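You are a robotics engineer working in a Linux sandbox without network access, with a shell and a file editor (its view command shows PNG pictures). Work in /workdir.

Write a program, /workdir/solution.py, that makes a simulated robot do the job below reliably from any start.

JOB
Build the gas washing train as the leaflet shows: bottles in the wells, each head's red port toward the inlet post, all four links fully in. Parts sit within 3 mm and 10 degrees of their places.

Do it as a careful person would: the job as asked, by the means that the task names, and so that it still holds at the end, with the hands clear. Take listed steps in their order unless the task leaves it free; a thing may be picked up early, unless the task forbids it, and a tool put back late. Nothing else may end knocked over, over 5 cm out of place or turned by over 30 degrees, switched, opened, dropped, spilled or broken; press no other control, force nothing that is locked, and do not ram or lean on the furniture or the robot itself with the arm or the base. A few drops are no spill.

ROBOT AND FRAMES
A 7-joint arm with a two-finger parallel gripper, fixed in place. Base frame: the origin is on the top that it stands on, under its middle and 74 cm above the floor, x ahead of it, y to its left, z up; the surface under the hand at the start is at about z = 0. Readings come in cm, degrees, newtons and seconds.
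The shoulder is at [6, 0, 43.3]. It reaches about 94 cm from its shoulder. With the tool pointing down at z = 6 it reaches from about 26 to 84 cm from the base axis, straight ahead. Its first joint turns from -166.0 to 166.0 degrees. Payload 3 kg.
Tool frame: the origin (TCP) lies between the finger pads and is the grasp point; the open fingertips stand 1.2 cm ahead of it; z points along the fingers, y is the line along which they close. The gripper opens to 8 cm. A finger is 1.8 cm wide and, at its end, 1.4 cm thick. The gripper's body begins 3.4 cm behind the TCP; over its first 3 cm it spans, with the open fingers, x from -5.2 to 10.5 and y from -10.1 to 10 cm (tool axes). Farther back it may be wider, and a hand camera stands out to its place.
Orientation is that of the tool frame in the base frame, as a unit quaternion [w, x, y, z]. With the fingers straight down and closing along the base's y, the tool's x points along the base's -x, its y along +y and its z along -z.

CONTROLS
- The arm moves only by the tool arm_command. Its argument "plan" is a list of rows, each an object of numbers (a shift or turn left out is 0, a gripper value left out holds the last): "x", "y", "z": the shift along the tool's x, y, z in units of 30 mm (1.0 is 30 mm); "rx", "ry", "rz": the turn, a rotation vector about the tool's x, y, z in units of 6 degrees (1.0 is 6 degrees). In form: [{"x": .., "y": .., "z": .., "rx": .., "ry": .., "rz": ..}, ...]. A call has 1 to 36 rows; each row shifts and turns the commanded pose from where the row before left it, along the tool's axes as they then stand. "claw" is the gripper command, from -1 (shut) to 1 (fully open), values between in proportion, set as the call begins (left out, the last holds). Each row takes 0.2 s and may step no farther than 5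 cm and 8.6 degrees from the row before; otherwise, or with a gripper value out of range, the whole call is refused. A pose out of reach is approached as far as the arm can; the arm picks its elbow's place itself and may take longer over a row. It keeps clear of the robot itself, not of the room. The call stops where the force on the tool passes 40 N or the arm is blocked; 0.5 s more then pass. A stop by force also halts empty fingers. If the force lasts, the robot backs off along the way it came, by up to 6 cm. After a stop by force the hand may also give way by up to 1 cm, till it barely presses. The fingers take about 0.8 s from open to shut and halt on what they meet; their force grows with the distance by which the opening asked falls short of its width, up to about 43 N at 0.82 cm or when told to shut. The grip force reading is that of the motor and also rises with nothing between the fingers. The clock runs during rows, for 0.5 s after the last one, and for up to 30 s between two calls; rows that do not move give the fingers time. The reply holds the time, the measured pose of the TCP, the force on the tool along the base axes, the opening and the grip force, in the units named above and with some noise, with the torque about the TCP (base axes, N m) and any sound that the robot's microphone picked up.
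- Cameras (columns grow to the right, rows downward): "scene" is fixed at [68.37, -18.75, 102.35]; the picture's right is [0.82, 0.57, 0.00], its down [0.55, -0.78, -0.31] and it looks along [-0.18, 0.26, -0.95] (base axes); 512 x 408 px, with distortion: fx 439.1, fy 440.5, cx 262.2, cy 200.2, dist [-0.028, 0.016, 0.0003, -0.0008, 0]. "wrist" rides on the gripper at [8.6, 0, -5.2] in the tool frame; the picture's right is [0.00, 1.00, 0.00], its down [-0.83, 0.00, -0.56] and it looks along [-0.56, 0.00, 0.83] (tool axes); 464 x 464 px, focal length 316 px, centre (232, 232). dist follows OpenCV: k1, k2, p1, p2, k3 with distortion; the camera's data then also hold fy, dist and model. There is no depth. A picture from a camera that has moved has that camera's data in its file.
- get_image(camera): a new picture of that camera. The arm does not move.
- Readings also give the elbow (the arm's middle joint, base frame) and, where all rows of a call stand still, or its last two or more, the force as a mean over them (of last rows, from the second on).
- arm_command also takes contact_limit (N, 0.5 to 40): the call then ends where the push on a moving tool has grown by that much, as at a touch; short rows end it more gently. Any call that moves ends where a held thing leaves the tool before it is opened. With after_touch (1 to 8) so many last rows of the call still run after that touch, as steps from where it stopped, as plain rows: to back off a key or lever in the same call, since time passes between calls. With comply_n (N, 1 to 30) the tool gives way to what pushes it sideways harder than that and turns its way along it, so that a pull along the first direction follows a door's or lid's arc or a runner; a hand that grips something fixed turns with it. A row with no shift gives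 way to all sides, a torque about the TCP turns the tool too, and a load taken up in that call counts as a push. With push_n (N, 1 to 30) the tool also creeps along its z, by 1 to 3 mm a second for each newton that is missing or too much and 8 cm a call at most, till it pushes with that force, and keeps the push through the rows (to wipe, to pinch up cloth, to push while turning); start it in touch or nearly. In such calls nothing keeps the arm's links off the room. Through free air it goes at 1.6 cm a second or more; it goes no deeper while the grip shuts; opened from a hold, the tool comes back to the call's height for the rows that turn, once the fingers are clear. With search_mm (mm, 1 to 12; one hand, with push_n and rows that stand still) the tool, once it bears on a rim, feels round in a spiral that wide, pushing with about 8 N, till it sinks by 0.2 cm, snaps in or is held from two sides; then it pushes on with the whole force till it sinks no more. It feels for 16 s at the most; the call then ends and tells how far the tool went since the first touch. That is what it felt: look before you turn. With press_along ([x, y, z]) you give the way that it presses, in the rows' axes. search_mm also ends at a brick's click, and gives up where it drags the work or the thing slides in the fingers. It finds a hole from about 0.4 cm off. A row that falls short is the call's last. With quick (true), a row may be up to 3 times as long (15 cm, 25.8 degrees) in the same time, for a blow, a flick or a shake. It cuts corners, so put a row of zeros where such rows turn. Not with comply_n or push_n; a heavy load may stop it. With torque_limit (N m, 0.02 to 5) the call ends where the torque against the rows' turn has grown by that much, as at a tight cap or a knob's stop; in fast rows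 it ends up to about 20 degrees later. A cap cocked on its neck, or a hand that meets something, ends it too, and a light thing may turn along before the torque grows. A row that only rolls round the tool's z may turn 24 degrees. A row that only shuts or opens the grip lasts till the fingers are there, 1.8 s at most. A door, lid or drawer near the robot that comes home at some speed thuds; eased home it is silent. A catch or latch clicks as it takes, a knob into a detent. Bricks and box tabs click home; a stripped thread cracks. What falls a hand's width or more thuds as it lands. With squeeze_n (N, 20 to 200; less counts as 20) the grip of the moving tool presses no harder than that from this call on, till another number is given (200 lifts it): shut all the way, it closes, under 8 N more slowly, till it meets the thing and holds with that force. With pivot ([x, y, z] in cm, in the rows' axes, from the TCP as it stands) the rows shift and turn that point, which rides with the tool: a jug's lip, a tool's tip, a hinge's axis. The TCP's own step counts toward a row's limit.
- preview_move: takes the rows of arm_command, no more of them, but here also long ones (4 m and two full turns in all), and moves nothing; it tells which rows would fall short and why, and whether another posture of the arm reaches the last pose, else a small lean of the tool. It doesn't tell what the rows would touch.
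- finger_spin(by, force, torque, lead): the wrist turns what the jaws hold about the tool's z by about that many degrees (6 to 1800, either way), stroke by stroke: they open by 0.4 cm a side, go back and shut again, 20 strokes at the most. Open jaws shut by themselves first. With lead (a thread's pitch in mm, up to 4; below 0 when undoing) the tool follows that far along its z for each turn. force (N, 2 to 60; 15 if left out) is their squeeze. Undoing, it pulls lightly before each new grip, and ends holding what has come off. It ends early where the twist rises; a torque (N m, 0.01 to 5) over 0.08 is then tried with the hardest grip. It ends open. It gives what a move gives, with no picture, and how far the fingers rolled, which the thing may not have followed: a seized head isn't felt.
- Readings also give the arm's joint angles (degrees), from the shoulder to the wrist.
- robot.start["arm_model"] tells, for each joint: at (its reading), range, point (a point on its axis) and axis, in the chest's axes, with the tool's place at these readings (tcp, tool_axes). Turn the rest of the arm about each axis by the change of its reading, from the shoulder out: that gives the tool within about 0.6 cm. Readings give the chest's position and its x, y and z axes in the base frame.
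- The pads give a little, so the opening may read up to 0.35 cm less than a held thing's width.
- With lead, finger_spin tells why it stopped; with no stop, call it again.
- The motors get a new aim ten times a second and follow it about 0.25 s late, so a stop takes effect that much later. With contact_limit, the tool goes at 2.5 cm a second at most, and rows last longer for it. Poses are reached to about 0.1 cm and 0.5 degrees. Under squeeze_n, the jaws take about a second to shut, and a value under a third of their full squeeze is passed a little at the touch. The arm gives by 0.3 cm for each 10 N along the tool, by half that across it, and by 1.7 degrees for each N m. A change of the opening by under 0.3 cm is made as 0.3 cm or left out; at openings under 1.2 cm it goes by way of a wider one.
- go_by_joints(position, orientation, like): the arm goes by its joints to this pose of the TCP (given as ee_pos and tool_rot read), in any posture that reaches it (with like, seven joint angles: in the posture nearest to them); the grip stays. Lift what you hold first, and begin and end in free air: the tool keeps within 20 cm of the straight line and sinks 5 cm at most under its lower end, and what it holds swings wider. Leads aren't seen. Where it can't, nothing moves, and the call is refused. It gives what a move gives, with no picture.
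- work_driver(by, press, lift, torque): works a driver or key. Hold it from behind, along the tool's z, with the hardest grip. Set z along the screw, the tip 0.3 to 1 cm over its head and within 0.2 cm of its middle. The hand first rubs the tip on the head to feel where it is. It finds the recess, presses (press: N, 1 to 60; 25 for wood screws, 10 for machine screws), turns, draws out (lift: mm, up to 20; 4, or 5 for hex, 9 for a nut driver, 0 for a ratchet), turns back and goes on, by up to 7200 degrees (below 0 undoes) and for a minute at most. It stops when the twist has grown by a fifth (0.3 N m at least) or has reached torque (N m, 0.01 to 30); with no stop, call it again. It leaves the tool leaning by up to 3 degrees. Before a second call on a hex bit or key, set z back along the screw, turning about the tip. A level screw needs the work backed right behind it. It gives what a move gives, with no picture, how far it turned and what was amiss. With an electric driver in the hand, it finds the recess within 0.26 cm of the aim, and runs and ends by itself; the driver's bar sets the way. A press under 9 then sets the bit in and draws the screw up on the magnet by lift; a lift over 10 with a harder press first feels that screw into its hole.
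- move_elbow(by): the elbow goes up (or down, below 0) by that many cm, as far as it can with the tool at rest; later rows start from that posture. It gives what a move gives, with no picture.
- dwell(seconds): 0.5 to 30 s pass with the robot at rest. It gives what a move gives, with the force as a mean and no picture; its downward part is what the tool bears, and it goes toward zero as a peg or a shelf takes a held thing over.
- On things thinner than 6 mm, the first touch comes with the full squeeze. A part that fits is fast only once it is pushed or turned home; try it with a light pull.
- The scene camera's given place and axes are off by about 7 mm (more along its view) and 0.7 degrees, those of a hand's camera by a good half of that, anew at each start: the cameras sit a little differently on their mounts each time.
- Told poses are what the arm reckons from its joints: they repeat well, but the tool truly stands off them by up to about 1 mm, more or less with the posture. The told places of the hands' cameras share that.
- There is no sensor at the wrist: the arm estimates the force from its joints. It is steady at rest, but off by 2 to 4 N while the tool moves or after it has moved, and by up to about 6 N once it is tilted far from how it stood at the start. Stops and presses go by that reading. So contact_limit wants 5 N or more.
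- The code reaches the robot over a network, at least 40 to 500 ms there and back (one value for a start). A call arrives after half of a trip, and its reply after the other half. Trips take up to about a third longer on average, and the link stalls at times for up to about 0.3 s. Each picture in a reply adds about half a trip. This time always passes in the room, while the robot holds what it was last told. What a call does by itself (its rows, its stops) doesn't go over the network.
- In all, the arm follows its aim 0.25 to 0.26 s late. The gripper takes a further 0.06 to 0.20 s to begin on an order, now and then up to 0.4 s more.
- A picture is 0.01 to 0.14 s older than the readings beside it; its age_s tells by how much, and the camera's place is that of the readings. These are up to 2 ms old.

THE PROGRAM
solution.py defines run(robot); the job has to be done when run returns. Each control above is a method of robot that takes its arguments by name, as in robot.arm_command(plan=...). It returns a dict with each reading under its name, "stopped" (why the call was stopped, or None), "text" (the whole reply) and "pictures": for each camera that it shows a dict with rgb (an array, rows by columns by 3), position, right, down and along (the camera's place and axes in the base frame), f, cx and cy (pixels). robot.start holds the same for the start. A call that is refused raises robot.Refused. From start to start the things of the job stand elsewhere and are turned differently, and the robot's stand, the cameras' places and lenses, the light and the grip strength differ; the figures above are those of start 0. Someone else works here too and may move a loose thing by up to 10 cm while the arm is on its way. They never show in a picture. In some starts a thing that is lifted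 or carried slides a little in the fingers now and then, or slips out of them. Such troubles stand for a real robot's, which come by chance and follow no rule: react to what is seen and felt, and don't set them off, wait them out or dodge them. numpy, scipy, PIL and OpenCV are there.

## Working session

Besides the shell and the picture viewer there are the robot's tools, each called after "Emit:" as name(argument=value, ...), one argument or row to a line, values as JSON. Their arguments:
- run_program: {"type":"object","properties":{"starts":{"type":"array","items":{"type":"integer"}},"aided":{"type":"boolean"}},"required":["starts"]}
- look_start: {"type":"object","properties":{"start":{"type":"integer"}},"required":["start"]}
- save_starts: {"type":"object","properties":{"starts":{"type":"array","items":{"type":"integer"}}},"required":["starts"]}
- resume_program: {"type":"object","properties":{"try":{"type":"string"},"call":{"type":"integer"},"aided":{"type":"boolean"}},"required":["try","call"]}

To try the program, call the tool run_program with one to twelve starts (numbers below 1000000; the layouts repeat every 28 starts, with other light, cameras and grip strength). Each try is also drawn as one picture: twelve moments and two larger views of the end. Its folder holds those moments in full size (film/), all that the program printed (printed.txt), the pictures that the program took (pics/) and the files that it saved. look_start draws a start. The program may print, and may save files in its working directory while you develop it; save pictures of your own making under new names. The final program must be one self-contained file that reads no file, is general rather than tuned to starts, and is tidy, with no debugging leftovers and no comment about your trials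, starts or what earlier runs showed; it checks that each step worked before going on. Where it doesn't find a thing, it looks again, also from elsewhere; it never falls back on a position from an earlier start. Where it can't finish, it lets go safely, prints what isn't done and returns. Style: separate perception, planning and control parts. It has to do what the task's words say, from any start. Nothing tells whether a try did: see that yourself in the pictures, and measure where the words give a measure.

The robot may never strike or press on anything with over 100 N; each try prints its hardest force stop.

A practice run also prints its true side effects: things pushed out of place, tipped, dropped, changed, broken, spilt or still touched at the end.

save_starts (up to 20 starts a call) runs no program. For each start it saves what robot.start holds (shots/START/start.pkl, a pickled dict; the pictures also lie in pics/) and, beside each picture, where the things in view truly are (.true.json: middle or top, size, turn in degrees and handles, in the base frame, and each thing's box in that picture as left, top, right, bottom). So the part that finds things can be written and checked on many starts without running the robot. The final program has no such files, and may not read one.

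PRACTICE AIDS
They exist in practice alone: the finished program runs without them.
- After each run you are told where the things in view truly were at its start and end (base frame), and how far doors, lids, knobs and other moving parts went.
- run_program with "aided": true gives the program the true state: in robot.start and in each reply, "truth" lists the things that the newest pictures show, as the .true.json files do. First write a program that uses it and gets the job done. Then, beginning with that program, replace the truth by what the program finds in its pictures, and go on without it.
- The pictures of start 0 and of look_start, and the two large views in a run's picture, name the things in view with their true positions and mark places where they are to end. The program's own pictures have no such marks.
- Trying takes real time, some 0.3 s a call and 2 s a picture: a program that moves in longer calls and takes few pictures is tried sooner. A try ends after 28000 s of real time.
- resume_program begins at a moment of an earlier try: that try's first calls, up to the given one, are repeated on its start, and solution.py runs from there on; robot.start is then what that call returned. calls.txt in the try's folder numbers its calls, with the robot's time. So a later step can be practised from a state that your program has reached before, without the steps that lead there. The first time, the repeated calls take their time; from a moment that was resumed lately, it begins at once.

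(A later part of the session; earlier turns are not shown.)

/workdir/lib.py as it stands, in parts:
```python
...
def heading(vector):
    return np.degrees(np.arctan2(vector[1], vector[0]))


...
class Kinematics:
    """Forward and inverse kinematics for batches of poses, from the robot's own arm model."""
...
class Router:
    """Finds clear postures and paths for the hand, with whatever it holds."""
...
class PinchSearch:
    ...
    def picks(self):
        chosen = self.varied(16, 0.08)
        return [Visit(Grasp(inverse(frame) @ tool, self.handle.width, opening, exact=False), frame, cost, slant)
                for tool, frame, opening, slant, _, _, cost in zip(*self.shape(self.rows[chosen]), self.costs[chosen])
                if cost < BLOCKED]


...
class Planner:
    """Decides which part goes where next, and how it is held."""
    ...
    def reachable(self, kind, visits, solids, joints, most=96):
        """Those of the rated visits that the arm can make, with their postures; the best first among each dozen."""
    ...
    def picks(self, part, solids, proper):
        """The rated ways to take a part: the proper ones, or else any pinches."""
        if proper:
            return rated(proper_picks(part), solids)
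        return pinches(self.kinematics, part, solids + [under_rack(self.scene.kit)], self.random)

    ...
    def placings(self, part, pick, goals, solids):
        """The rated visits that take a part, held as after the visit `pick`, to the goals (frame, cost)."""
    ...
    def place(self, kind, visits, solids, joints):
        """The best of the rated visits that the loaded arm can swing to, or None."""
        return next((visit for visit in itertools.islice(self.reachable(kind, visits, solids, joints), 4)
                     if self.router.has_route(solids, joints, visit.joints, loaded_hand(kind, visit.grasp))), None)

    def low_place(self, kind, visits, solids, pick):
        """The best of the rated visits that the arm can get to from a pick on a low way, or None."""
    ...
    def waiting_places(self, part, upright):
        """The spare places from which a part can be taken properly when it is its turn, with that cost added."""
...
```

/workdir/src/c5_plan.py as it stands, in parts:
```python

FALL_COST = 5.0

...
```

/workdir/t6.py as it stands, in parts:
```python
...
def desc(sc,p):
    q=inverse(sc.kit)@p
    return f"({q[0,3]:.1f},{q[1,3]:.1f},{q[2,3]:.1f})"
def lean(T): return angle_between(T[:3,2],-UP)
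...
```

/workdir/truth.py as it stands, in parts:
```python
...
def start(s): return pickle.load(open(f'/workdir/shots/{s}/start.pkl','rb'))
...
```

Emit:
run_program(
  starts=[224,232,233,235,244,231],
)

```text
start 224: the program ran to its end; ended at 762 s after 380 calls; force stops 0; side effects: none; picture: runs/029_start224/film.png
truly, at the start (base frame, cm): gas washing bottle middle [36.7, 12.9, 5.3], turned 17.0 degrees; bottle head middle [83.0, 1.4, 6.9], turned 25.0 degrees; tube link middle [77.1, 6.3, 3.3], turned 107.0 degrees; gas washing bottle middle [44.9, 20.5, 5.3], turned -136.0 degrees; bottle head middle [83.0, 7.6, 6.9], turned -40.0 degrees; tube link middle [56.0, 1.2, 3.3], turned 0.0 degrees; gas washing bottle middle [29.1, -3.2, 5.3], turned 91.0 degrees; bottle head middle [83.0, 13.8, 6.9], turned 15.0 degrees; tube link middle [64.5, 4.7, 3.3], turned 85.0 degrees; gas washing bottle middle [32.8, 5.2, 5.3], turned 0.0 degrees; bottle head middle [83.0, 20.0, 6.9], turned -20.0 degrees; tube link middle [52.2, 25.7, 1.2], turned -145.0 degrees; gas train leaflet middle [63.9, 40.7, 13.3], turned 10.0 degrees
truly, at the end (base frame, cm): gas washing bottle middle [53.9, 13.7, 6.5], turned 2.0 degrees; bottle head middle [53.9, 13.7, 8.3], turned -1.0 degrees; tube link middle [62.4, 13.7, 13.9], turned -1.0 degrees; gas washing bottle middle [59.5, 13.7, 6.5], turned -166.0 degrees; bottle head middle [65.2, 13.6, 8.3], turned -2.0 degrees; tube link middle [56.8, 13.7, 13.9], turned 0.0 degrees; gas washing bottle middle [70.7, 13.7, 6.5], turned 1.0 degrees; bottle head middle [70.8, 13.7, 8.3], turned -1.0 degrees; tube link middle [67.9, 13.7, 13.9], turned -179.0 degrees; gas washing bottle middle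 [65.2, 13.7, 6.5], turned -105.0 degrees; bottle head middle [59.6, 13.7, 8.3], turned 1.0 degrees; tube link middle [51.1, 13.7, 13.9], turned -179.0 degrees; bottle block middle [59.0, 13.7, 6.9], turned 0.0 degrees; gas train kit board middle [59.5, 10.7, 4.7], turned 0.0 degrees; gas train leaflet middle [63.9, 40.7, 13.3], turned 10.0 degrees
The gas washing train is built.

start 232: the program ran to its end; ended at 625 s after 393 calls; force stops 0; side effects: none; picture: runs/029_start232/film.png
truly, at the start (base frame, cm): gas washing bottle middle [24.3, 26.2, 5.3], turned 145.0 degrees; bottle head middle [64.8, 52.6, 6.9], turned 70.0 degrees; tube link middle [19.5, 33.3, 3.3], turned -72.0 degrees; gas washing bottle middle [31.9, 13.5, 5.3], turned 52.0 degrees; bottle head middle [60.4, 57.0, 6.9], turned 5.0 degrees; tube link middle [48.5, 43.7, 3.3], turned 151.0 degrees; gas washing bottle middle [37.3, 53.0, 5.3], turned 83.0 degrees; bottle head middle [56.0, 61.4, 6.9], turned 60.0 degrees; tube link middle [46.8, 37.3, 3.3], turned 39.0 degrees; gas washing bottle middle [26.6, 19.8, 5.3], turned 45.0 degrees; bottle head middle [51.6, 65.8, 6.9], turned 25.0 degrees; tube link middle [60.1, 39.7, 0.9], turned -180.0 degrees
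truly, at the end (base frame, cm): gas washing bottle middle [35.5, 40.8, 6.5], turned -171.0 degrees; bottle head middle [35.5, 40.8, 8.3], turned 43.0 degrees; tube link middle [45.4, 50.5, 13.9], turned -137.0 degrees; gas washing bottle middle [39.5, 44.7, 6.5], turned -38.0 degrees; bottle head middle [43.5, 48.6, 8.3], turned 46.0 degrees; tube link middle [41.5, 46.6, 13.9], turned -135.0 degrees; gas washing bottle middle [43.5, 48.7, 6.5], turned 83.0 degrees; bottle head middle [47.4, 52.5, 8.3], turned 46.0 degrees; tube link middle [37.5, 42.7, 13.9], turned 44.0 degrees; gas washing bottle middle [47.4, 52.6, 6.5], turned -45.0 degrees; bottle head middle [39.5, 44.7, 8.3], turned 44.0 degrees; tube link middle [33.5, 38.8, 13.9], turned 48.0 degrees; bottle block middle [39.1, 44.3, 6.9], turned 45.0 degrees; gas train kit board middle [41.6, 42.6, 4.7], turned 45.0 degrees; gas train leaflet middle [14.9, 62.0, 13.3], turned 55.0 degrees
the link is not in the fingers; looking again
The gas washing train is built.

start 233: the program ran to its end; ended at 797 s after 423 calls; force stops 0; side effects: none; picture: runs/029_start233/film.png
truly, at the start (base frame, cm): gas washing bottle middle [20.3, 49.3, 5.3], turned -16.0 degrees; bottle head middle [57.7, 59.7, 6.9], turned 70.0 degrees; tube link middle [41.0, 34.5, 1.2], turned 162.0 degrees; gas washing bottle middle [11.9, 38.5, 5.3], turned -76.0 degrees; bottle head middle [53.3, 64.1, 6.9], turned 5.0 degrees; tube link middle [35.1, 43.4, 3.3], turned 139.0 degrees; gas washing bottle middle [45.7, 41.6, 5.3], turned 113.0 degrees; bottle head middle [48.9, 68.5, 6.9], turned 60.0 degrees; tube link middle [46.1, 47.9, 3.3], turned -60.0 degrees; gas washing bottle middle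 [19.5, 26.9, 5.3], turned 45.0 degrees; bottle head middle [44.5, 72.9, 6.9], turned 25.0 degrees; tube link middle [27.2, 23.3, 1.7], turned 142.0 degrees; gas train leaflet middle [8.3, 67.8, 13.3], turned 37.0 degrees; bottle block middle [32.0, 51.4, 6.9], turned 45.0 degrees; gas train kit board middle [34.5, 49.6, 4.7], turned 45.0 degrees
truly, at the end (base frame, cm): gas washing bottle middle [36.4, 55.8, 6.5], turned -1.0 degrees; bottle head middle [28.4, 47.8, 8.3], turned 45.0 degrees; tube link middle [26.5, 45.9, 13.9], turned 45.0 degrees; gas washing bottle middle [32.4, 51.8, 6.5], turned -75.0 degrees; bottle head middle [36.4, 55.8, 8.3], turned 45.0 degrees; tube link middle [38.4, 57.8, 13.9], turned 45.0 degrees; gas washing bottle middle [28.4, 47.8, 6.5], turned 23.0 degrees; bottle head middle [40.4, 59.8, 8.3], turned 44.0 degrees; tube link middle [34.4, 53.8, 13.9], turned -134.0 degrees; gas washing bottle middle [40.3, 59.7, 6.5], turned 15.0 degrees; bottle head middle [32.5, 51.8, 8.3], turned 45.0 degrees; tube link middle [30.5, 49.8, 13.9], turned 44.0 degrees; bottle block middle [32.0, 51.4, 6.9], turned 45.0 degrees; gas train kit board middle [34.5, 49.6, 4.7], turned 45.0 degrees; gas train leaflet middle [8.3, 67.8, 13.3], turned 37.0 degrees
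the bottle is not in the fingers; looking again
The gas washing train is built.

start 235: the program ran to its end; ended at 721 s after 414 calls; force stops 0; side effects: none; picture: runs/029_start235/film.png
truly, at the start (base frame, cm): gas washing bottle middle [21.6, 48.9, 2.4], turned 155.0 degrees; bottle head middle [64.8, 52.6, 6.9], turned 70.0 degrees; tube link middle [34.2, 20.0, 3.3], turned -30.0 degrees; gas washing bottle middle [37.1, 32.7, 5.3], turned 18.0 degrees; bottle head middle [60.4, 57.0, 6.9], turned 5.0 degrees; tube link middle [45.8, 33.3, 3.3], turned 45.0 degrees; gas washing bottle middle [28.6, 55.6, 3.0], turned 62.0 degrees; bottle head middle [56.0, 61.4, 6.9], turned 60.0 degrees; tube link middle [51.1, 46.4, 3.3], turned -36.0 degrees; gas washing bottle middle [26.6, 19.8, 5.3], turned 45.0 degrees; bottle head middle [51.6, 65.8, 6.9], turned 25.0 degrees; tube link middle [50.1, 30.2, 1.7], turned -130.0 degrees; bottle block middle [39.1, 44.3, 6.9], turned 45.0 degrees; gas train kit board middle [41.6, 42.6, 4.7], turned 45.0 degrees; gas train leaflet middle [21.1, 65.9, 13.3], turned 39.0 degrees
truly, at the end (base frame, cm): gas washing bottle middle [43.4, 48.7, 6.5], turned -138.0 degrees; bottle head middle [35.6, 40.7, 8.3], turned 45.0 degrees; tube link middle [37.6, 42.8, 13.9], turned 46.0 degrees; gas washing bottle middle [47.4, 52.6, 6.5], turned -12.0 degrees; bottle head middle [43.5, 48.7, 8.3], turned 45.0 degrees; tube link middle [41.6, 46.7, 13.9], turned 46.0 degrees; gas washing bottle middle [39.5, 44.7, 6.5], turned 128.0 degrees; bottle head middle [47.4, 52.6, 8.3], turned 45.0 degrees; tube link middle [45.5, 50.7, 13.9], turned 44.0 degrees; gas washing bottle middle [35.5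, 40.7, 6.5], turned 15.0 degrees; bottle head middle [39.6, 44.7, 8.3], turned 44.0 degrees; tube link middle [33.5, 38.7, 13.9], turned -135.0 degrees; bottle block middle [39.1, 44.3, 6.9], turned 45.0 degrees; gas train kit board middle [41.6, 42.6, 4.7], turned 45.0 degrees; gas train leaflet middle [21.1, 66.0, 13.3], turned 39.0 degrees
The gas washing train is built.

start 244: the program ran to its end; ended at 906 s after 406 calls; force stops 0; side effects: none; picture: runs/029_start244/film.png
truly, at the start (base frame, cm): gas washing bottle middle [59.3, 21.0, 5.3], turned 144.0 degrees; bottle head middle [83.0, 1.4, 6.9], turned 25.0 degrees; tube link middle [73.0, -2.6, 1.7], turned 48.0 degrees; gas washing bottle middle [38.8, 18.2, 5.3], turned -126.0 degrees; bottle head middle [83.0, 7.6, 6.9], turned -40.0 degrees; tube link middle [56.0, 7.4, 3.3], turned -154.0 degrees; gas washing bottle middle [46.8, 20.2, 5.3], turned -4.0 degrees; bottle head middle [83.0, 13.8, 6.9], turned 15.0 degrees; tube link middle [63.2, 1.2, 3.3], turned 0.0 degrees; gas washing bottle middle [32.8, 5.2, 5.3], turned 0.0 degrees; bottle head middle [83.0, 20.0, 6.9], turned -20.0 degrees; tube link middle [43.5, -4.8, 1.1], turned 173.0 degrees; gas train leaflet middle [55.4, 43.2, 13.3], turned -7.0 degrees; bottle block middle [59.0, 13.7, 6.9], turned 0.0 degrees; gas train kit board middle [59.5, 10.7, 4.7], turned 0.0 degrees
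truly, at the end (base frame, cm): gas washing bottle middle [70.8, 13.7, 6.5], turned 146.0 degrees; bottle head middle [53.9, 13.7, 8.3], turned 0.0 degrees; tube link middle [51.2, 13.7, 13.9], turned 2.0 degrees; gas washing bottle middle [59.6, 13.7, 6.5], turned -111.0 degrees; bottle head middle [65.2, 13.7, 8.3], turned -1.0 degrees; tube link middle [62.4, 13.7, 13.9], turned -1.0 degrees; gas washing bottle middle [65.2, 13.7, 6.5], turned 12.0 degrees; bottle head middle [70.8, 13.7, 8.3], turned 0.0 degrees; tube link middle [68.0, 13.7, 13.9], turned 1.0 degrees; gas washing bottle middle [53.9, 13.7, 6.5], turned -135.0 degrees; bottle head middle [59.6, 13.7, 8.3], turned 1.0 degrees; tube link middle [56.8, 13.7, 13.9], turned -1.0 degrees; bottle block middle [59.0, 13.7, 6.9], turned 0.0 degrees; gas train kit board middle [59.5, 10.7, 4.7], turned 0.0 degrees; gas train leaflet middle [55.4, 43.2, 13.3], turned -7.0 degrees
The gas washing train is built.

start 231: the program ran to its end; ended at 696 s after 420 calls; force stops 0; side effects: none; picture: runs/029_start231/film.png
truly, at the start (base frame, cm): gas washing bottle middle [40.9, -6.9, 5.3], turned 149.0 degrees; bottle head middle [59.7, -57.7, 6.9], turned -20.0 degrees; tube link middle [35.2, -9.9, 3.3], turned -70.0 degrees; gas washing bottle middle [26.2, -28.1, 5.3], turned 159.0 degrees; bottle head middle [64.1, -53.3, 6.9], turned -85.0 degrees; tube link middle [43.1, -36.2, 3.3], turned -87.0 degrees; gas washing bottle middle [15.5, -17.0, 1.6], turned 44.0 degrees; bottle head middle [68.4, -48.9, 6.9], turned -30.0 degrees; tube link middle [49.5, -47.8, 3.3], turned -152.0 degrees; gas washing bottle middle [26.9, -19.5, 5.3], turned -45.0 degrees;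 bottle head middle [72.8, -44.5, 6.9], turned -65.0 degrees; tube link middle [30.1, -37.6, 1.1], turned 144.0 degrees
truly, at the end (base frame, cm): gas washing bottle middle [55.7, -36.4, 6.5], turned 149.0 degrees; bottle head middle [47.8, -28.5, 8.3], turned -45.0 degrees; tube link middle [57.7, -38.4, 13.9], turned -45.0 degrees; gas washing bottle middle [47.8, -28.5, 6.5], turned 24.0 degrees; bottle head middle [55.7, -36.4, 8.3], turned -45.0 degrees; tube link middle [53.8, -34.5, 13.9], turned -45.0 degrees; gas washing bottle middle [59.7, -40.4, 6.5], turned 147.0 degrees; bottle head middle [59.7, -40.4, 8.3], turned -45.0 degrees; tube link middle [49.8, -30.5, 13.9], turned 135.0 degrees; gas washing bottle middle [51.8, -32.4, 6.5], turned -75.0 degrees; bottle head middle [51.8, -32.5, 8.3], turned -45.0 degrees; tube link middle [45.9, -26.5, 13.9], turned -46.0 degrees; bottle block middle [51.4, -32.0, 6.9], turned -45.0 degrees; gas train kit board middle [49.6, -34.5, 4.7], turned -45.0 degrees; gas train leaflet middle [70.0, -11.1, 13.3], turned -48.0 degrees
The gas washing train is built.
```

```bash
cd /workdir; tail -n +13 o1.txt; tail -n +17 o2.txt; for d in runs/029*; do echo $d; grep -E "LOW|low done|TROUBLE" $d/dev.txt | cut -c1-210; done
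```

```text
10 13 link (7.2,-17.6,1.6) t90 -> (-21.5,-8.7,1.6) t90 PINCH c 3.0 7.9 lean 2/2 low3 h3.0 yaw 130 72s
10 14 link (-21.5,-8.7,1.6) t90 -> (-21.5,-3.0,1.0) t0  c 1.0 7.0 lean 50/40 low3 h3.0 yaw 150 30s
2 13 link (30.9,-11.2,1.6) t90 -> (-22.6,-5.5,1.6) t90 PINCH c 6.2 9.1 lean 10/8 HIGH 42s
2 14 link (-22.6,-5.5,1.6) t90 -> (-18.0,6.0,1.0) t0  c 1.9 7.7 lean 52/38 HIGH 15s
13 12 link (31.5,7.5,1.6) t90 -> (-21.5,-5.2,2.3) t90 PINCH c 11.4 12.0 lean 24/24 HIGH 37s
13 13 link (-21.5,-5.2,2.3) t90 -> (-21.5,-3.0,1.0) t0  c 0.9 6.6 lean 50/40 low3 h3.0 yaw 150 23s
17 14 link (-14.8,-17.6,1.6) t90 -> (-20.3,-5.0,1.6) t90 PINCH c 1.9 3.2 lean 12/12 low3 h1.7 yaw 24 82s
17 15 link (-20.3,-5.0,1.6) t90 -> (-21.5,6.0,1.0) t0  c 1.1 3.6 lean 50/40 low3 h3.0 yaw 150 138s
17 17 link (31.4,-22.7,0.6) t90 -> (-24.5,-0.3,1.6) t90 PINCH c 6.2 7.1 lean 25/23 HIGH 116s
17 18 link (-24.5,-0.3,1.6) t90 -> (-27.5,9.0,1.0) t0  c 0.8 2.5 lean 50/40 low3 h1.7 yaw 30 7s
1 16 link (32.4,-1.4,1.0) t93 -> (-26.5,-9.9,1.6) t90 PINCH c 9.5 10.0 lean 24/39 HIGH 38s
1 17 link (-26.5,-9.9,1.6) t90 -> (-18.0,-7.5,1.0) t0  c 0.7 5.8 lean 50/40 low3 h3.0 yaw 150 36s
runs/029_start224
 598.1 #300 MOVE 12 link (-5.93 10.29 1.73 t101.2 y-145.1) PARK (-24.50 -0.30 1.64 t90.0 y180.0) PINCH w0.6 lean 22/10 cost 3.7 5.3 cpu 32 LOW5 h6.5 yaw 29
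 659.7 #316   low done; gap 0.28 0.2 F [-1.6  1.2 -2.2] q [ 51.  24. -26. 163. -34.  -1. -29.] top [ 52.  16. -27. 165. -33.   4. -31.]
 683.0 #330 MOVE 13 link (-24.44 -0.29 1.64 t90.0 y0.2) PARK (-27.50 9.00 1.00 t0.0 y30.0)  w4.4 lean 50/40 cost 0.9 2.5 cpu 14 LOW2 h1.7 yaw 30
 717.9 #343   low done; gap 0.06 0.3 F [-1.4 -0.8 -0.8] q [-48.  65.  40. 149. -56.  12. -79.] top [-60.  58.  55. 157. -50.  20. -78.]
runs/029_start231
 544.0 #345 MOVE 14 link (-12.00 -16.84 1.60 t102.4 y9.5) PARK (-24.50 -0.70 1.64 t90.0 y0.0) PINCH w4.4 lean 21/8 cost 1.8 5.0 cpu 23 LOW2 h3.0 yaw 11
 592.2 #358   low done; gap 0.10 0.4 F [1.6 0.2 0.8] q [-40.  34.  14. 144. 115.   0.  -8.] top [-81.  36.  54. 149. 107. -21.  -6.]
 612.2 #372 MOVE 15 link (-24.51 -0.55 1.64 t90.0 y-178.5) PARK (-21.50 2.00 1.00 t0.0 y-30.0)  w4.4 lean 50/40 cost 1.1 3.7 cpu 15 LOW2 h3.0 yaw 149
 650.4 #384   low done; gap 0.16 0.3 F [-1.2  1.2  0.4] q [ -28.   29.   -7.  152.  130.   43. -178.] top [ -31.   14.   -3.  158.  123.   36. -169.]
runs/029_start232
 456.5 #311 MOVE 12 link (12.69 -16.46 1.17 t93.7 y-43.0) PARK (-21.50 -5.20 1.64 t90.0 y-0.0) PINCH w1.8 lean 13/2 cost 3.4 6.6 cpu 28 LOW5 h3.0 yaw 49
 516.1 #325 TROUBLE the link is not in the fingers
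 543.2 #344 MOVE 13 link (-18.38 -5.91 1.64 t90.0 y134.7) PARK (-21.50 -3.00 1.00 t0.0 y-0.0)  w4.4 lean 32/58 cost 2.6 4.3 cpu 14 LOW2 h3.0 yaw 135
 583.0 #356   low done; gap 0.09 0.3 F [0.7 0.1 1.5] q [ 23.  37.   6. 142.  71.  55.   2.] top [ 23.  24.   6. 149.  68.  58.   9.]
runs/029_start233
 109.2 #54 TROUBLE the bottle is not in the fingers
 450.6 #272 MOVE 11 link (-21.57 -16.05 1.64 t90.0 y99.2) PARK (-19.51 4.85 1.64 t90.0 y60.0) PINCH w4.4 lean 8/8 cost 2.1 3.9 cpu 61 LOW5 h1.7 yaw 36
 515.1 #289   low done; gap 0.18 0.3 F [1.2 0.1 0. ] q [ 56.  39.  14. 141. -30.   6.  83.] top [ 40.  27.  30. 148. -28.  15.  81.]
 537.6 #302 MOVE 12 link (-19.48 5.05 1.64 t90.0 y63.0) PARK (-27.50 9.00 1.00 t0.0 y30.0)  w4.4 lean 50/40 cost 1.3 2.4 cpu 30 LOW5 h1.7 yaw 33
 596.4 #318   low done; gap 0.13 0.2 F [-0.2 -1.6  1.2] q [  2.  68.  43. 144. -58.  13. -71.] top [ -8.  62.  56. 151. -53.  20. -70.]
 637.5 #347 MOVE 14 link (-4.03 -17.42 1.11 t89.9 y-64.6) PARK (-27.50 -5.30 1.64 t90.0 y180.0) PINCH w1.8 lean 7/31 cost 2.0 5.4 cpu 21 LOW2 h3.0 yaw 113
 689.4 #360   low done; gap 0.13 0.3 F [1.5 0.3 0.8] q [ 97.  35. -21. 142.  44.  42. -10.] top [104.  23. -29. 147.  35.  47.  -4.]
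 714.7 #375 MOVE 15 link (-27.37 -5.34 1.64 t90.0 y0.2) PARK (-27.50 9.00 1.00 t0.0 y30.0)  w4.4 lean 50/40 cost 1.3 2.7 cpu 5 LOW2 h1.7 yaw 30
 748.3 #389   low done; gap 0.16 0.3 F [ 0.3 -2.   1.7] q [  3.  68.  42. 144. -59.  12. -71.] top [ -8.  61.  56. 152. -52.  19. -71.]
runs/029_start235
 551.6 #336 MOVE 13 link (-2.49 -19.96 1.64 t90.0 y5.3) PARK (-22.65 -9.01 1.64 t90.0 y-150.0) PINCH w4.4 lean 11/11 cost 1.9 6.6 cpu 27 LOW4 h1.7 yaw 153
 608.5 #351   low done; gap 0.10 0.1 F [-0.8  0.3 -1.2] q [ 36.  34.  11. 149.  59.   4.   1.] top [ 51.  16.  -5. 158.  46.  16.  16.]
 631.4 #364 MOVE 14 link (-22.67 -9.06 1.64 t90.0 y-147.7) PARK (-21.50 -3.00 1.00 t0.0 y0.0)  w4.4 lean 50/40 cost 1.0 4.2 cpu 13 LOW2 h3.0 yaw 148
 670.1 #377   low done; gap 0.06 0.4 F [2.  0.9 0.6] q [ -27.   54.   44.  155.  -14.    7. -110.] top [ -39.   45.   58.  160.   -8.   14. -110.]
runs/029_start244
 632.6 #283 MOVE 11 link (-15.68 -16.34 1.67 t103.2 y-7.7) PARK (-21.50 -5.20 1.64 t90.0 y0.0) PINCH w4.4 lean 5/8 cost 2.3 4.5 cpu 22 LOW5 h1.7 yaw 8
 685.8 #298   low done; gap 0.15 0.1 F [-0.8  1.4 -0.9] q [ 24.  42.   4. 136. 119. -12.  -3.] top [  3.  31.  22. 140. 126. -24. -15.]
 712.0 #312 MOVE 12 link (-21.37 -5.19 1.64 t90.0 y-180.0) PARK (-21.50 -3.00 1.00 t0.0 y-30.0)  w4.4 lean 50/40 cost 1.1 4.1 cpu 24 LOW2 h3.0 yaw 150
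 763.0 #325   low done; gap 0.14 0.3 F [-0.9 -0.7  0.2] q [   9.   28.   -1.  154.  130.   42. -182.] top [   7.   13.    2.  161.  123.   36. -172.]
 804.2 #353 MOVE 14 link (15.20 -17.79 1.64 t90.0 y48.8) PARK (-21.50 -3.00 1.00 t0.0 y0.0)  w4.4 lean 29/61 cost 5.2 6.4 cpu 5 LOW2 h3.0 yaw 49
 850.0 #368   low done; gap 0.02 0.6 F [-1.1 -0.9  1.1] q [-83.  71.  45. 152. -13.  17.  59.] top [-91.  65.  54. 159. -10.  20.  63.]
```

```bash
cd /workdir; cat > t58.py <<'EOF'
from t6 import *
import lib
n=sys.argv[1]; s=int(n.split('_')[0])
sc,q,i=pickle.load(open(f'scenes/ly_{n}.pkl','rb')); K=Kinematics(start(s)); R=Router(K); P=Planner(R,sc); part=sc.parts[i]
print('kit',sc.kit[:3,3],heading(sc.kit[:3,0]),'link',part.mark, [(desc(sc,p.pose)) for p in sc.parts if not p.seated])
goals=P.waiting_places(part,True); print(len(goals),'goals'); 
best={}
for f,c in goals: best[desc(sc,f)]=min(best.get(desc(sc,f),99),round(c,1))
print(best)
solids=sc.solids(without=[part])
for pick in itertools.islice(P.reachable('link',P.picks(part,solids,True),solids,q,180),10):
    visits=P.placings(part,pick,goals,solids); t=time.time()
    hi=P.place('link',visits,solids,pick.joints); lo=P.low_place('link',visits,solids,pick)
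    print('pick lean %.0f c %.1f'%(lean(pick.tool),pick.cost),pick.joints.round(),len(visits),'hi',hi and round(hi.cost,1),'lo',lo and (round(lo.cost,1),desc(sc,lo.frame),len(lo.low_way)),'%.0fs'%(time.time()-t))
EOF
OMP_NUM_THREADS=1 python3 t58.py 14_1
```

```text
kit [54.45  8.68  0.01] -0.0034979194511238192 link [33.6   0.05  1.65] ['(-22.7,-5.5,1.6)']
56 goals
{'(-24.5,2.0,1.0)': np.float64(3.6), '(-21.5,-14.5,1.0)': np.float64(6.1), '(-21.5,-11.0,1.0)': np.float64(5.3), '(-21.5,-3.0,1.0)': np.float64(3.2), '(-21.5,2.0,1.0)': np.float64(2.9), '(-21.5,9.0,1.0)': np.float64(1.2), '(-18.0,-14.5,1.0)': np.float64(4.6), '(-18.0,-11.0,1.0)': np.float64(5.4), '(-18.0,-3.0,1.0)': np.float64(3.5), '(-18.0,2.0,1.0)': np.float64(2.4), '(-18.0,6.0,1.0)': np.float64(0.8), '(-18.0,9.0,1.0)': np.float64(0.7), '(-12.0,-7.5,1.0)': np.float64(3.4), '(-6.0,-7.5,1.0)': np.float64(3.2), '(0.0,-7.5,1.0)': np.float64(3.3), '(6.0,-7.5,1.0)': np.float64(3.4), '(12.0,9.0,1.0)': np.float64(1.6), '(17.0,-7.5,1.0)': np.float64(3.2), '(17.0,6.0,1.0)': np.float64(2.1), '(17.0,9.0,1.0)': np.float64(2.4)}
pick lean 50 c 1.2 [-33.  24.  15. 151.  34.  51.  11.] 13 hi 5.0 lo (np.float64(8.6), '(-18.0,-14.5,1.0)', 2) 1s
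pick lean 32 c 1.9 [ -10.   15.    4.  159.   46.   35. -171.] 7 hi 5.2 lo None 1s
pick lean 29 c 2.0 [ -11.   14.    6.  161.   46.   31. -170.] 5 hi 5.3 lo None 1s
pick lean 50 c 2.0 [-33.  23.  15. 151.  34.  52.  11.] 13 hi 5.0 lo (np.float64(8.6), '(-18.0,-14.5,1.0)', 2) 1s
pick lean 52 c 2.1 [-33.  24.  15. 150.  34.  54.  11.] 13 hi 2.7 lo (np.float64(7.8), '(-18.0,-14.5,1.0)', 5) 1s
pick lean 32 c 2.6 [ -10.   15.    3.  160.   46.   35. -171.] 6 hi 5.2 lo None 1s
pick lean 29 c 2.7 [ -10.   14.    5.  161.   46.   31. -170.] 5 hi 5.3 lo None 1s
pick lean 32 c 2.9 [ -84.   36.   55.  161.  -26.   28. -121.] 7 hi 5.2 lo None 1s
pick lean 29 c 3.0 [ -83.   35.   55.  163.  -30.   25. -117.] 5 hi 5.2 lo None 1s
pick lean 32 c 3.7 [ -84.   35.   56.  162.  -26.   28. -121.] 6 hi 5.2 lo None 1s
```

```bash
cd /workdir; sed -i 's/^FALL_COST = 5.0/FALL_COST = 7.0  # of a high way with a weak hold/' src/c5_plan.py; cat src/b1_view.py src/b2_fit.py
```

```text
# ======================================================================================
# Perception
# ======================================================================================


def camera_pose(picture):
    axes = Rotation.from_matrix(np.c_[picture["right"], picture["down"], picture["along"]])
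    return pose(picture["position"], axes.as_matrix())


class View:
    """A picture, its camera, and the colour channels that the searches use."""

    def __init__(self, picture, told=None):
        self.told = camera_pose(picture) if told is None else told
        self.correct(np.zeros(6))
        self.focal = np.array([picture["f"], picture.get("fy", picture["f"])])
        self.centre = np.array([picture["cx"], picture["cy"]])
        self.distortion = picture.get("dist")
        rgb = cv2.GaussianBlur(np.asarray(picture["rgb"], np.float32), (0, 0), 0.6)
        self.size = np.array(rgb.shape[1::-1])
        bright = rgb[rgb.mean(2) > np.percentile(rgb.mean(2), 70)]
        tint = np.median(bright / bright.mean(1, keepdims=True), axis=0)
        red, green, blue = cv2.split(rgb / tint.astype(np.float32))
        self.grey = np.log((red + green + blue) / 3 + 12)
        self.light = (red + green + blue) / 3 / np.median(bright)
        self.blue_mask = np.clip(6 * (blue - np.maximum(red, green)) / (blue + 25) - 0.4, 0, 1)
        self.red_mask = np.clip(6 * (red - np.maximum(green, blue)) / (red + 25) - 0.5, 0, 1)
        self.blue_edge = (blue - (red + green) / 2) / np.median(bright)
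        self.red_edge = (red - (green + blue) / 2) / np.median(bright)
        self.busy = np.clip(np.hypot(*np.gradient(self.grey)), 0, 0.08) / 0.08
        self.hidden = np.zeros(self.grey.shape, np.uint8)

    def correct(self, error):
        """Applies the camera's error on its mount: a shift and a turn in its own axes."""
        self.pose = self.told @ nudge(error)
        self.eye = self.pose[:3, 3]

    def project(self, points, camera=None):
        camera = self.pose if camera is None else camera
        local = (np.asarray(points, float) - camera[:3, 3]) @ camera[:3, :3]
        flat = local[..., :2] / np.maximum(local[..., 2:], 0.5)
        if self.distortion is not None:
            k1, k2, p1, p2, k3 = self.distortion
            x, y = np.clip(flat[..., 0], -1.2, 1.2), np.clip(flat[..., 1], -1.2, 1.2)
            r = x * x + y * y
            gain = 1 + r * (k1 + r * (k2 + r * k3))
            flat = np.stack([x * gain + 2 * p1 * x * y + p2 * (r + 2 * x * x),
                             y * gain + p1 * (r + 2 * y * y) + 2 * p2 * x * y], -1)
        return np.where(local[..., 2:] > 0.5, flat * self.focal + self.centre, -1000.0)

    def ray(self, pixels):
        flat = (np.asarray(pixels, float) - self.centre) / self.focal
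        return unit(np.concatenate([flat, np.ones(flat.shape[:-1] + (1,))], -1) @ self.pose[:3, :3].T)

    def scale(self, point):
        """Pixels per cm at a point."""
        return self.focal[0] / max((point - self.eye) @ self.pose[:3, 2], 1.0)

    def covers(self, pixels):
        return ((pixels > 2) & (pixels < self.size - 3)).all(-1)

    def shows(self, pixels):
        inside = self.covers(pixels)
        index = np.where(inside[..., None], np.rint(pixels), 0).astype(int)
        return inside & (self.hidden[index[..., 1], index[..., 0]] == 0)

    def sees(self, points, solids):
        """Which points are in the picture with nothing in front of them."""
        result = self.shows(self.project(points))
        for solid in solids:
            result &= ~solid.hides(self.eye, points)
        return result

    def without_fingers(self):
        """The view for what lies between the fingers, which they can't hide."""
        view = copy.copy(self)
        view.hidden = np.zeros_like(self.hidden)
        return view

    def hide(self, points):
        """Marks the convex outline of the points as hidden."""
        cv2.fillConvexPoly(self.hidden, cv2.convexHull(np.rint(self.project(points)).astype(np.int32)), 1)


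class HandCamera:
    """Turns pictures from the hand's camera into views that agree with the arm's readings."""

    def __init__(self, picture, tool):
        self.mount = inverse(tool) @ camera_pose(picture)
        self.error = None

    def view(self, picture, position, opening):
        tool = pose(position, camera_pose(picture)[:3, :3] @ self.mount[:3, :3].T)
        view = View(picture, tool @ self.mount)
        view.tool, slack = tool, 0.5
        if self.error is not None:
            view.correct(self.error)
            slack = 0.1
        for side, (near, far) in itertools.product((-1, 1), ((0, 4), (4, 8))):
            profile = ((-slack, 1.2), (1.4 + slack, 1.2), (-slack, -0.7), (1.5 + slack, -0.7),
                       (0.5 - slack, -0.6), (2.0 + slack, -0.6), (0.8 - slack, -3.4), (2.8 + slack, -2.3))[near:far]
            view.hide(carry(tool, [(x, side * (opening / 2 + y), z + slack)
                                   for x in (-0.95 - slack, 0.95 + slack) for y, z in profile]))
        return view


def disc(radius):
    return cv2.getStructuringElement(cv2.MORPH_ELLIPSE, (2 * int(np.ceil(radius)) + 1,) * 2)


def sample(image, pixels):
    return map_coordinates(image, [pixels[..., 1], pixels[..., 0]], order=1, mode="nearest")


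def evidence(views, images, frames, points):
    """For each frame, the mean of the images at its points, summed over the views."""
    placed = np.asarray(points, float) @ frames[:, :3, :3].transpose(0, 2, 1) + frames[:, None, :3, 3]
    total = np.zeros(len(frames))
    for view, image in zip(views, images):
        pixels = view.project(placed)
        total += (sample(image, pixels) * view.shows(pixels)).mean(1)
    return total


def frames_around(frame, xs, ys, yaws):
    shifts = np.array([shift(x, y) for x in xs for y in ys])
    return (frame @ shifts[:, None] @ np.array([turn("z", yaw) for yaw in yaws])).reshape(-1, 4, 4)


def spread(image, pixels):
    """The image's bright spots, widened for a coarse search."""
    return cv2.GaussianBlur(cv2.dilate(image, np.ones((3, 3))), (0, 0), pixels)


def find_leaflet(views, kit):
    """The leaflet's frame from the blue links printed on it, or None."""
    prints = carry(turn("x", LEAFLET_SLOPE), np.c_[LEAFLET_PRINTS, np.zeros(len(LEAFLET_PRINTS))])
    frame = kit @ shift(3, 20)
    views = [v for v in views if v.shows(v.project(carry(frame, prints))).any()]
    for extent, step, blur in (((20, 12, 30), (0.7, 0.6, 2.5), 3.0), ((1.2, 1, 4), (0.15, 0.1, 0.5), 1.5)):
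        frames = frames_around(frame, *(np.arange(-e, e + 0.01, s) for e, s in zip(extent, step)))
        score = evidence(views, [spread(v.blue_mask, blur) for v in views], frames, prints)
        frame = frames[score.argmax()]
    return frame if score.max() > 0.8 else None


def map_from_above(view, image, xs, ys, z):
    """The image as it would look on the level plane at height z, and where that is in view."""
    grid = np.stack(np.broadcast_arrays(xs[None, :], ys[:, None], z), -1)
    pixels = view.project(grid)
    return sample(image, pixels).astype(np.float32), view.shows(pixels)


def find_kit(views):
    """The kit's frame to a cm or two: a dark board with a light strip and a row of red ports."""
    cell = 0.5
    xs, ys = np.arange(-30, 125, cell), np.arange(-110, 110, cell)
    contrast, ports, seen = (np.zeros((len(ys), len(xs)), np.float32) for _ in range(3))
    for view in views:
        grey, visible = map_from_above(view, view.grey, xs, ys, 1.5)
        red, red_visible = map_from_above(view, 0.15 * view.red_mask, xs, ys, RACK_TOP + HEAD_HEIGHT)
        contrast += np.clip(grey - cv2.GaussianBlur(grey, (0, 0), 3 / cell), -0.15, 0.15) * visible
        ports += cv2.GaussianBlur(cv2.dilate(red * red_visible, np.ones((3, 3))), (0, 0), 0.6 / cell)
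        seen += visible
    contrast, ports = contrast / np.maximum(seen, 1), ports / np.maximum(seen, 1)
    v, u = np.mgrid[-80:81, -80:81] * cell
    best = (-np.inf, None)
    for yaw in range(0, 360, 2):
        x, y = (np.stack([u, v], -1) @ turn("z", yaw)[:2, :2]).transpose(2, 0, 1)
        outside = np.maximum(np.abs(x - BOARD_MIDDLE[0]) - BOARD_HALF[0], np.abs(y - BOARD_MIDDLE[1]) - BOARD_HALF[1])
        off_strip = np.maximum(np.abs(x) - STRIP_HALF[0], np.abs(y - STRIP_Y) - STRIP_HALF[1])
        dots = sum(np.hypot(x - RACK_X + 0.8, y - rack_y) < 0.6 for rack_y in RACK_Y) * 1.0
        shape = sum(sign * zone / zone.sum() for sign, zone in (
            (1, np.abs(outside - 1) < 0.8), (-1, np.abs(outside + 1) < 0.8),
            (1, off_strip < 0), (-1, np.abs(off_strip - 1.2) < 0.8)))
        score = (cv2.filter2D(contrast, -1, shape.astype(np.float32), borderType=cv2.BORDER_CONSTANT)
                 + cv2.filter2D(ports, -1, (dots / dots.sum()).astype(np.float32), borderType=cv2.BORDER_CONSTANT))
        _, value, _, (column, row) = cv2.minMaxLoc(score)
        if value > best[0]:
            best = (value, shift(xs[column], ys[row]) @ turn("z", yaw))
    return best


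@dataclass
class Outline:
    """Points of a model's outline, and where a picture shows that outline."""
    view: View
    points: np.ndarray
    normals: np.ndarray
    pixels: np.ndarray
    sought: int

    def misfit(self, frame, camera=None):
        return ((self.view.project(carry(frame, self.points), camera) - self.pixels) * self.normals).sum(1)


def outline_normals(view, frame, points, tangents, outward):
    """The pixels of model points, and the outline's outward normals in the picture."""
    pixels = view.project(carry(frame, points))
    along = unit(view.project(carry(frame, points + 0.01 * tangents)) - pixels)
    normals = np.c_[along[:, 1], -along[:, 0]]
    side = ((view.project(carry(frame, points + 0.01 * outward)) - pixels) * normals).sum(1)
    return pixels, normals * np.where(side < 0, -1, 1)[:, None]


def trace_outline(view, image, frame, curve, reach, pattern, least, solids=()):
    """Searches across a curve (points, tangents, outward) for a pattern in the image.

    The pattern is "rise" or "fall" (going outward), "step" (either), or a stripe's width in pixels.
    """
    shown = view.sees(carry(frame, curve[0]), solids)
    points = curve[0][shown]
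    pixels, normals = outline_normals(view, frame, *(column[shown] for column in curve))
    if isinstance(pattern, str):
        kernel = np.array([-0.5, -0.5, 0, 0.5, 0.5]) * (-1 if pattern == "fall" else 1)
    else:
        inner, outer = 2 * int(max(pattern, 2)) + 1, 4 + int(pattern / 3)
        kernel = np.r_[np.full(outer, -0.5 / outer), np.full(inner, 1 / inner), np.full(outer, -0.5 / outer)]
    steps, rim = int(2 * reach), len(kernel) // 2
    offsets = np.arange(-steps - rim, steps + rim + 1) / 2
    profile = sample(image, pixels[:, None] + normals[:, None] * offsets[None, :, None])
    response, offsets = correlate1d(profile, kernel, axis=1)[:, rim:-rim], offsets[rim:-rim]
    if pattern == "step":
        response = np.abs(response)
    best = (response * (1 - 0.4 * (offsets / reach) ** 2)).argmax(1).clip(1, len(offsets) - 2)
    before, peak, after = (response[np.arange(len(best)), best + i] for i in (-1, 0, 1))
    fine = offsets[best] + 0.5 * np.clip((after - before) / np.maximum(4 * peak - 2 * (before + after), 1e-6), -1, 1)
    found = peak > least
    return Outline(view, points[found], normals[found], (pixels + normals * fine[:, None])[found], len(points))


def ring(radius, centre=(0, 0, 0), count=24):
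    spokes = circle(1.0, count)
    return spokes * radius + centre, np.cross(UP, spokes), spokes


def joined(curves):
    return tuple(np.concatenate(column) for column in zip(*curves))


def flanks(view, frame, radius, heights, x=0.0):
    """The two straight sides of the outline of a cylinder along the frame's z."""
    eye = (carry(inverse(frame), view.eye) - [x, 0, 0]) * [1, 1, 0]
    cosine = min(radius / max(np.linalg.norm(eye), 1e-6), 1.0)
    curves = []
    for side in (-1, 1):
        out = unit(eye) * cosine + side * np.cross(UP, unit(eye)) * np.sqrt(1 - cosine ** 2)
        points = np.outer(heights, UP) + out * radius + [x, 0, 0]
        curves.append((points, np.tile(UP, (len(points), 1)), np.tile(out, (len(points), 1))))
    return joined(curves)


def fit_pose(frame, tracer, reaches, freedom, pivot):
    """Fits a frame to the outlines that tracer(frame, reach) finds, for each reach in turn.

    freedom: how far the frame is expected to be off along and about the axes of the frame `pivot`.
    """
    back, freedom = inverse(pivot) @ frame, np.asarray(freedom, float)
    free, values = np.flatnonzero(freedom), np.zeros(6)

    def placed(x):
        values[free] = x
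        return pivot @ nudge(values) @ back

    def misfit(x):
        candidate = placed(x)
        return np.concatenate([o.misfit(candidate) for o in outlines] + [x / freedom[free]])

    x, outlines = np.zeros(len(free)), []
    for reach in reaches:
        outlines = tracer(frame, reach)
        if sum(len(o.points) for o in outlines) < 8:
            break
        for _ in range(3):
            errors = misfit(x)
            slopes = np.array([(misfit(x + step) - errors) / step.sum() for step in np.diag(freedom[free] * 1e-3)]).T
            weights = 1 / np.sqrt(1 + (errors / max(0.7, reach / 3)) ** 2)
            weights[-len(free):] = 1
            x = x - np.linalg.lstsq(slopes * weights[:, None], errors * weights, rcond=None)[0]
        frame = placed(x)
    return frame


def kit_outlines(view, kit, reach):
    """The strip's holes, the wells and the inlet post's top in a picture."""
    holes = joined([ring(STRIP_HOLE_RADIUS, (x, STRIP_Y, STRIP_TOP), 12) for x in STRIP_HOLES])
    wells = joined([ring(WELL_RADIUS, (x, 0, BLOCK_TOP), 16) for x in WELL_X])
    return [trace_outline(view, view.light, kit, holes, reach, "rise", 0.08),
            trace_outline(view, view.light, kit, wells, reach, "step", 0.025),
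            trace_outline(view, view.light, kit, top_rim(view, kit, (POST_X, 0, TRAIN_TOP)), reach, "fall", 0.08)]


def top_rim(view, frame, centre):
    """The far half of a head's top edge, which stands out against what lies behind it."""
    points, tangents, spokes = ring(HEAD_RADIUS - 0.02, centre - 0.04 * UP, 36)
    far = (unit(carry(inverse(frame), view.eye) - points) * spokes).sum(1) < 0
    return points[far], tangents[far], spokes[far]


def match_strip(view, kit):
    """The kit's frame as this picture alone puts the strip's holes, or None if it shows too few."""
    holes = np.array([(x, STRIP_Y, STRIP_TOP) for x in STRIP_HOLES])
    holes = holes[view.shows(view.project(carry(kit, holes)))]
    if len(holes) < 4:
        return None
    steps = np.arange(-1.4, 1.41, 0.1)
    frames = [kit @ shift(x, y + STRIP_Y) @ turn("z", yaw) @ shift(y=-STRIP_Y)
              for x in steps for y in steps for yaw in np.arange(-2, 2.1, 0.5)]
    probe = holes[:, None] + np.r_[[[0, 0, 0]], circle(0.65, 6)]
    grey = sample(view.grey, view.project(np.array([carry(frame, probe) for frame in frames])))
    depth = np.clip(grey[..., 1:].min(-1) - grey[..., 0], 0, 1.2).sum(1)
    return frames[depth.argmax()] if depth.max() > 1.5 else None


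def calibrate(views, kit):
    """Fits the kit's frame and the error of the hand camera's mount together, to pictures from many sides."""
    holes = np.array([(x, STRIP_Y, STRIP_TOP) for x in STRIP_HOLES])
    outlines = []
    for view in views:
        matched = match_strip(view, kit)
        if matched is not None:
            pixels = view.project(carry(matched, holes))
            shown = view.shows(pixels)
            outlines += [Outline(view, holes[shown], np.tile(n, (shown.sum(), 1)), pixels[shown], 0) for n in np.eye(2)]
    if len(outlines) < 6:
        return None, None

    def misfit(x):
        frame, mount = kit @ nudge(x[6:]), nudge(x[:6])
        expected = x / [0.5, 0.5, 0.5, 0.5, 0.5, 0.5, 2, 2, 0.03, 0.01, 0.01, 2]
        return np.concatenate([o.misfit(frame, o.view.told @ mount) for o in outlines] + [expected])

    x = np.zeros(12)
    for reach in (0, 4, 2.5, 2):
        if reach:
            outlines = [o for view in views for o in kit_outlines(view, kit @ nudge(x[6:]), reach)]
        x = least_squares(misfit, x, loss="cauchy", f_scale=0.6 if reach else 3.0).x
        for view in views:
            view.correct(x[:6])
    return kit @ nudge(x[6:] * [1, 1, 1, 0, 0, 1]), x[:6]
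```

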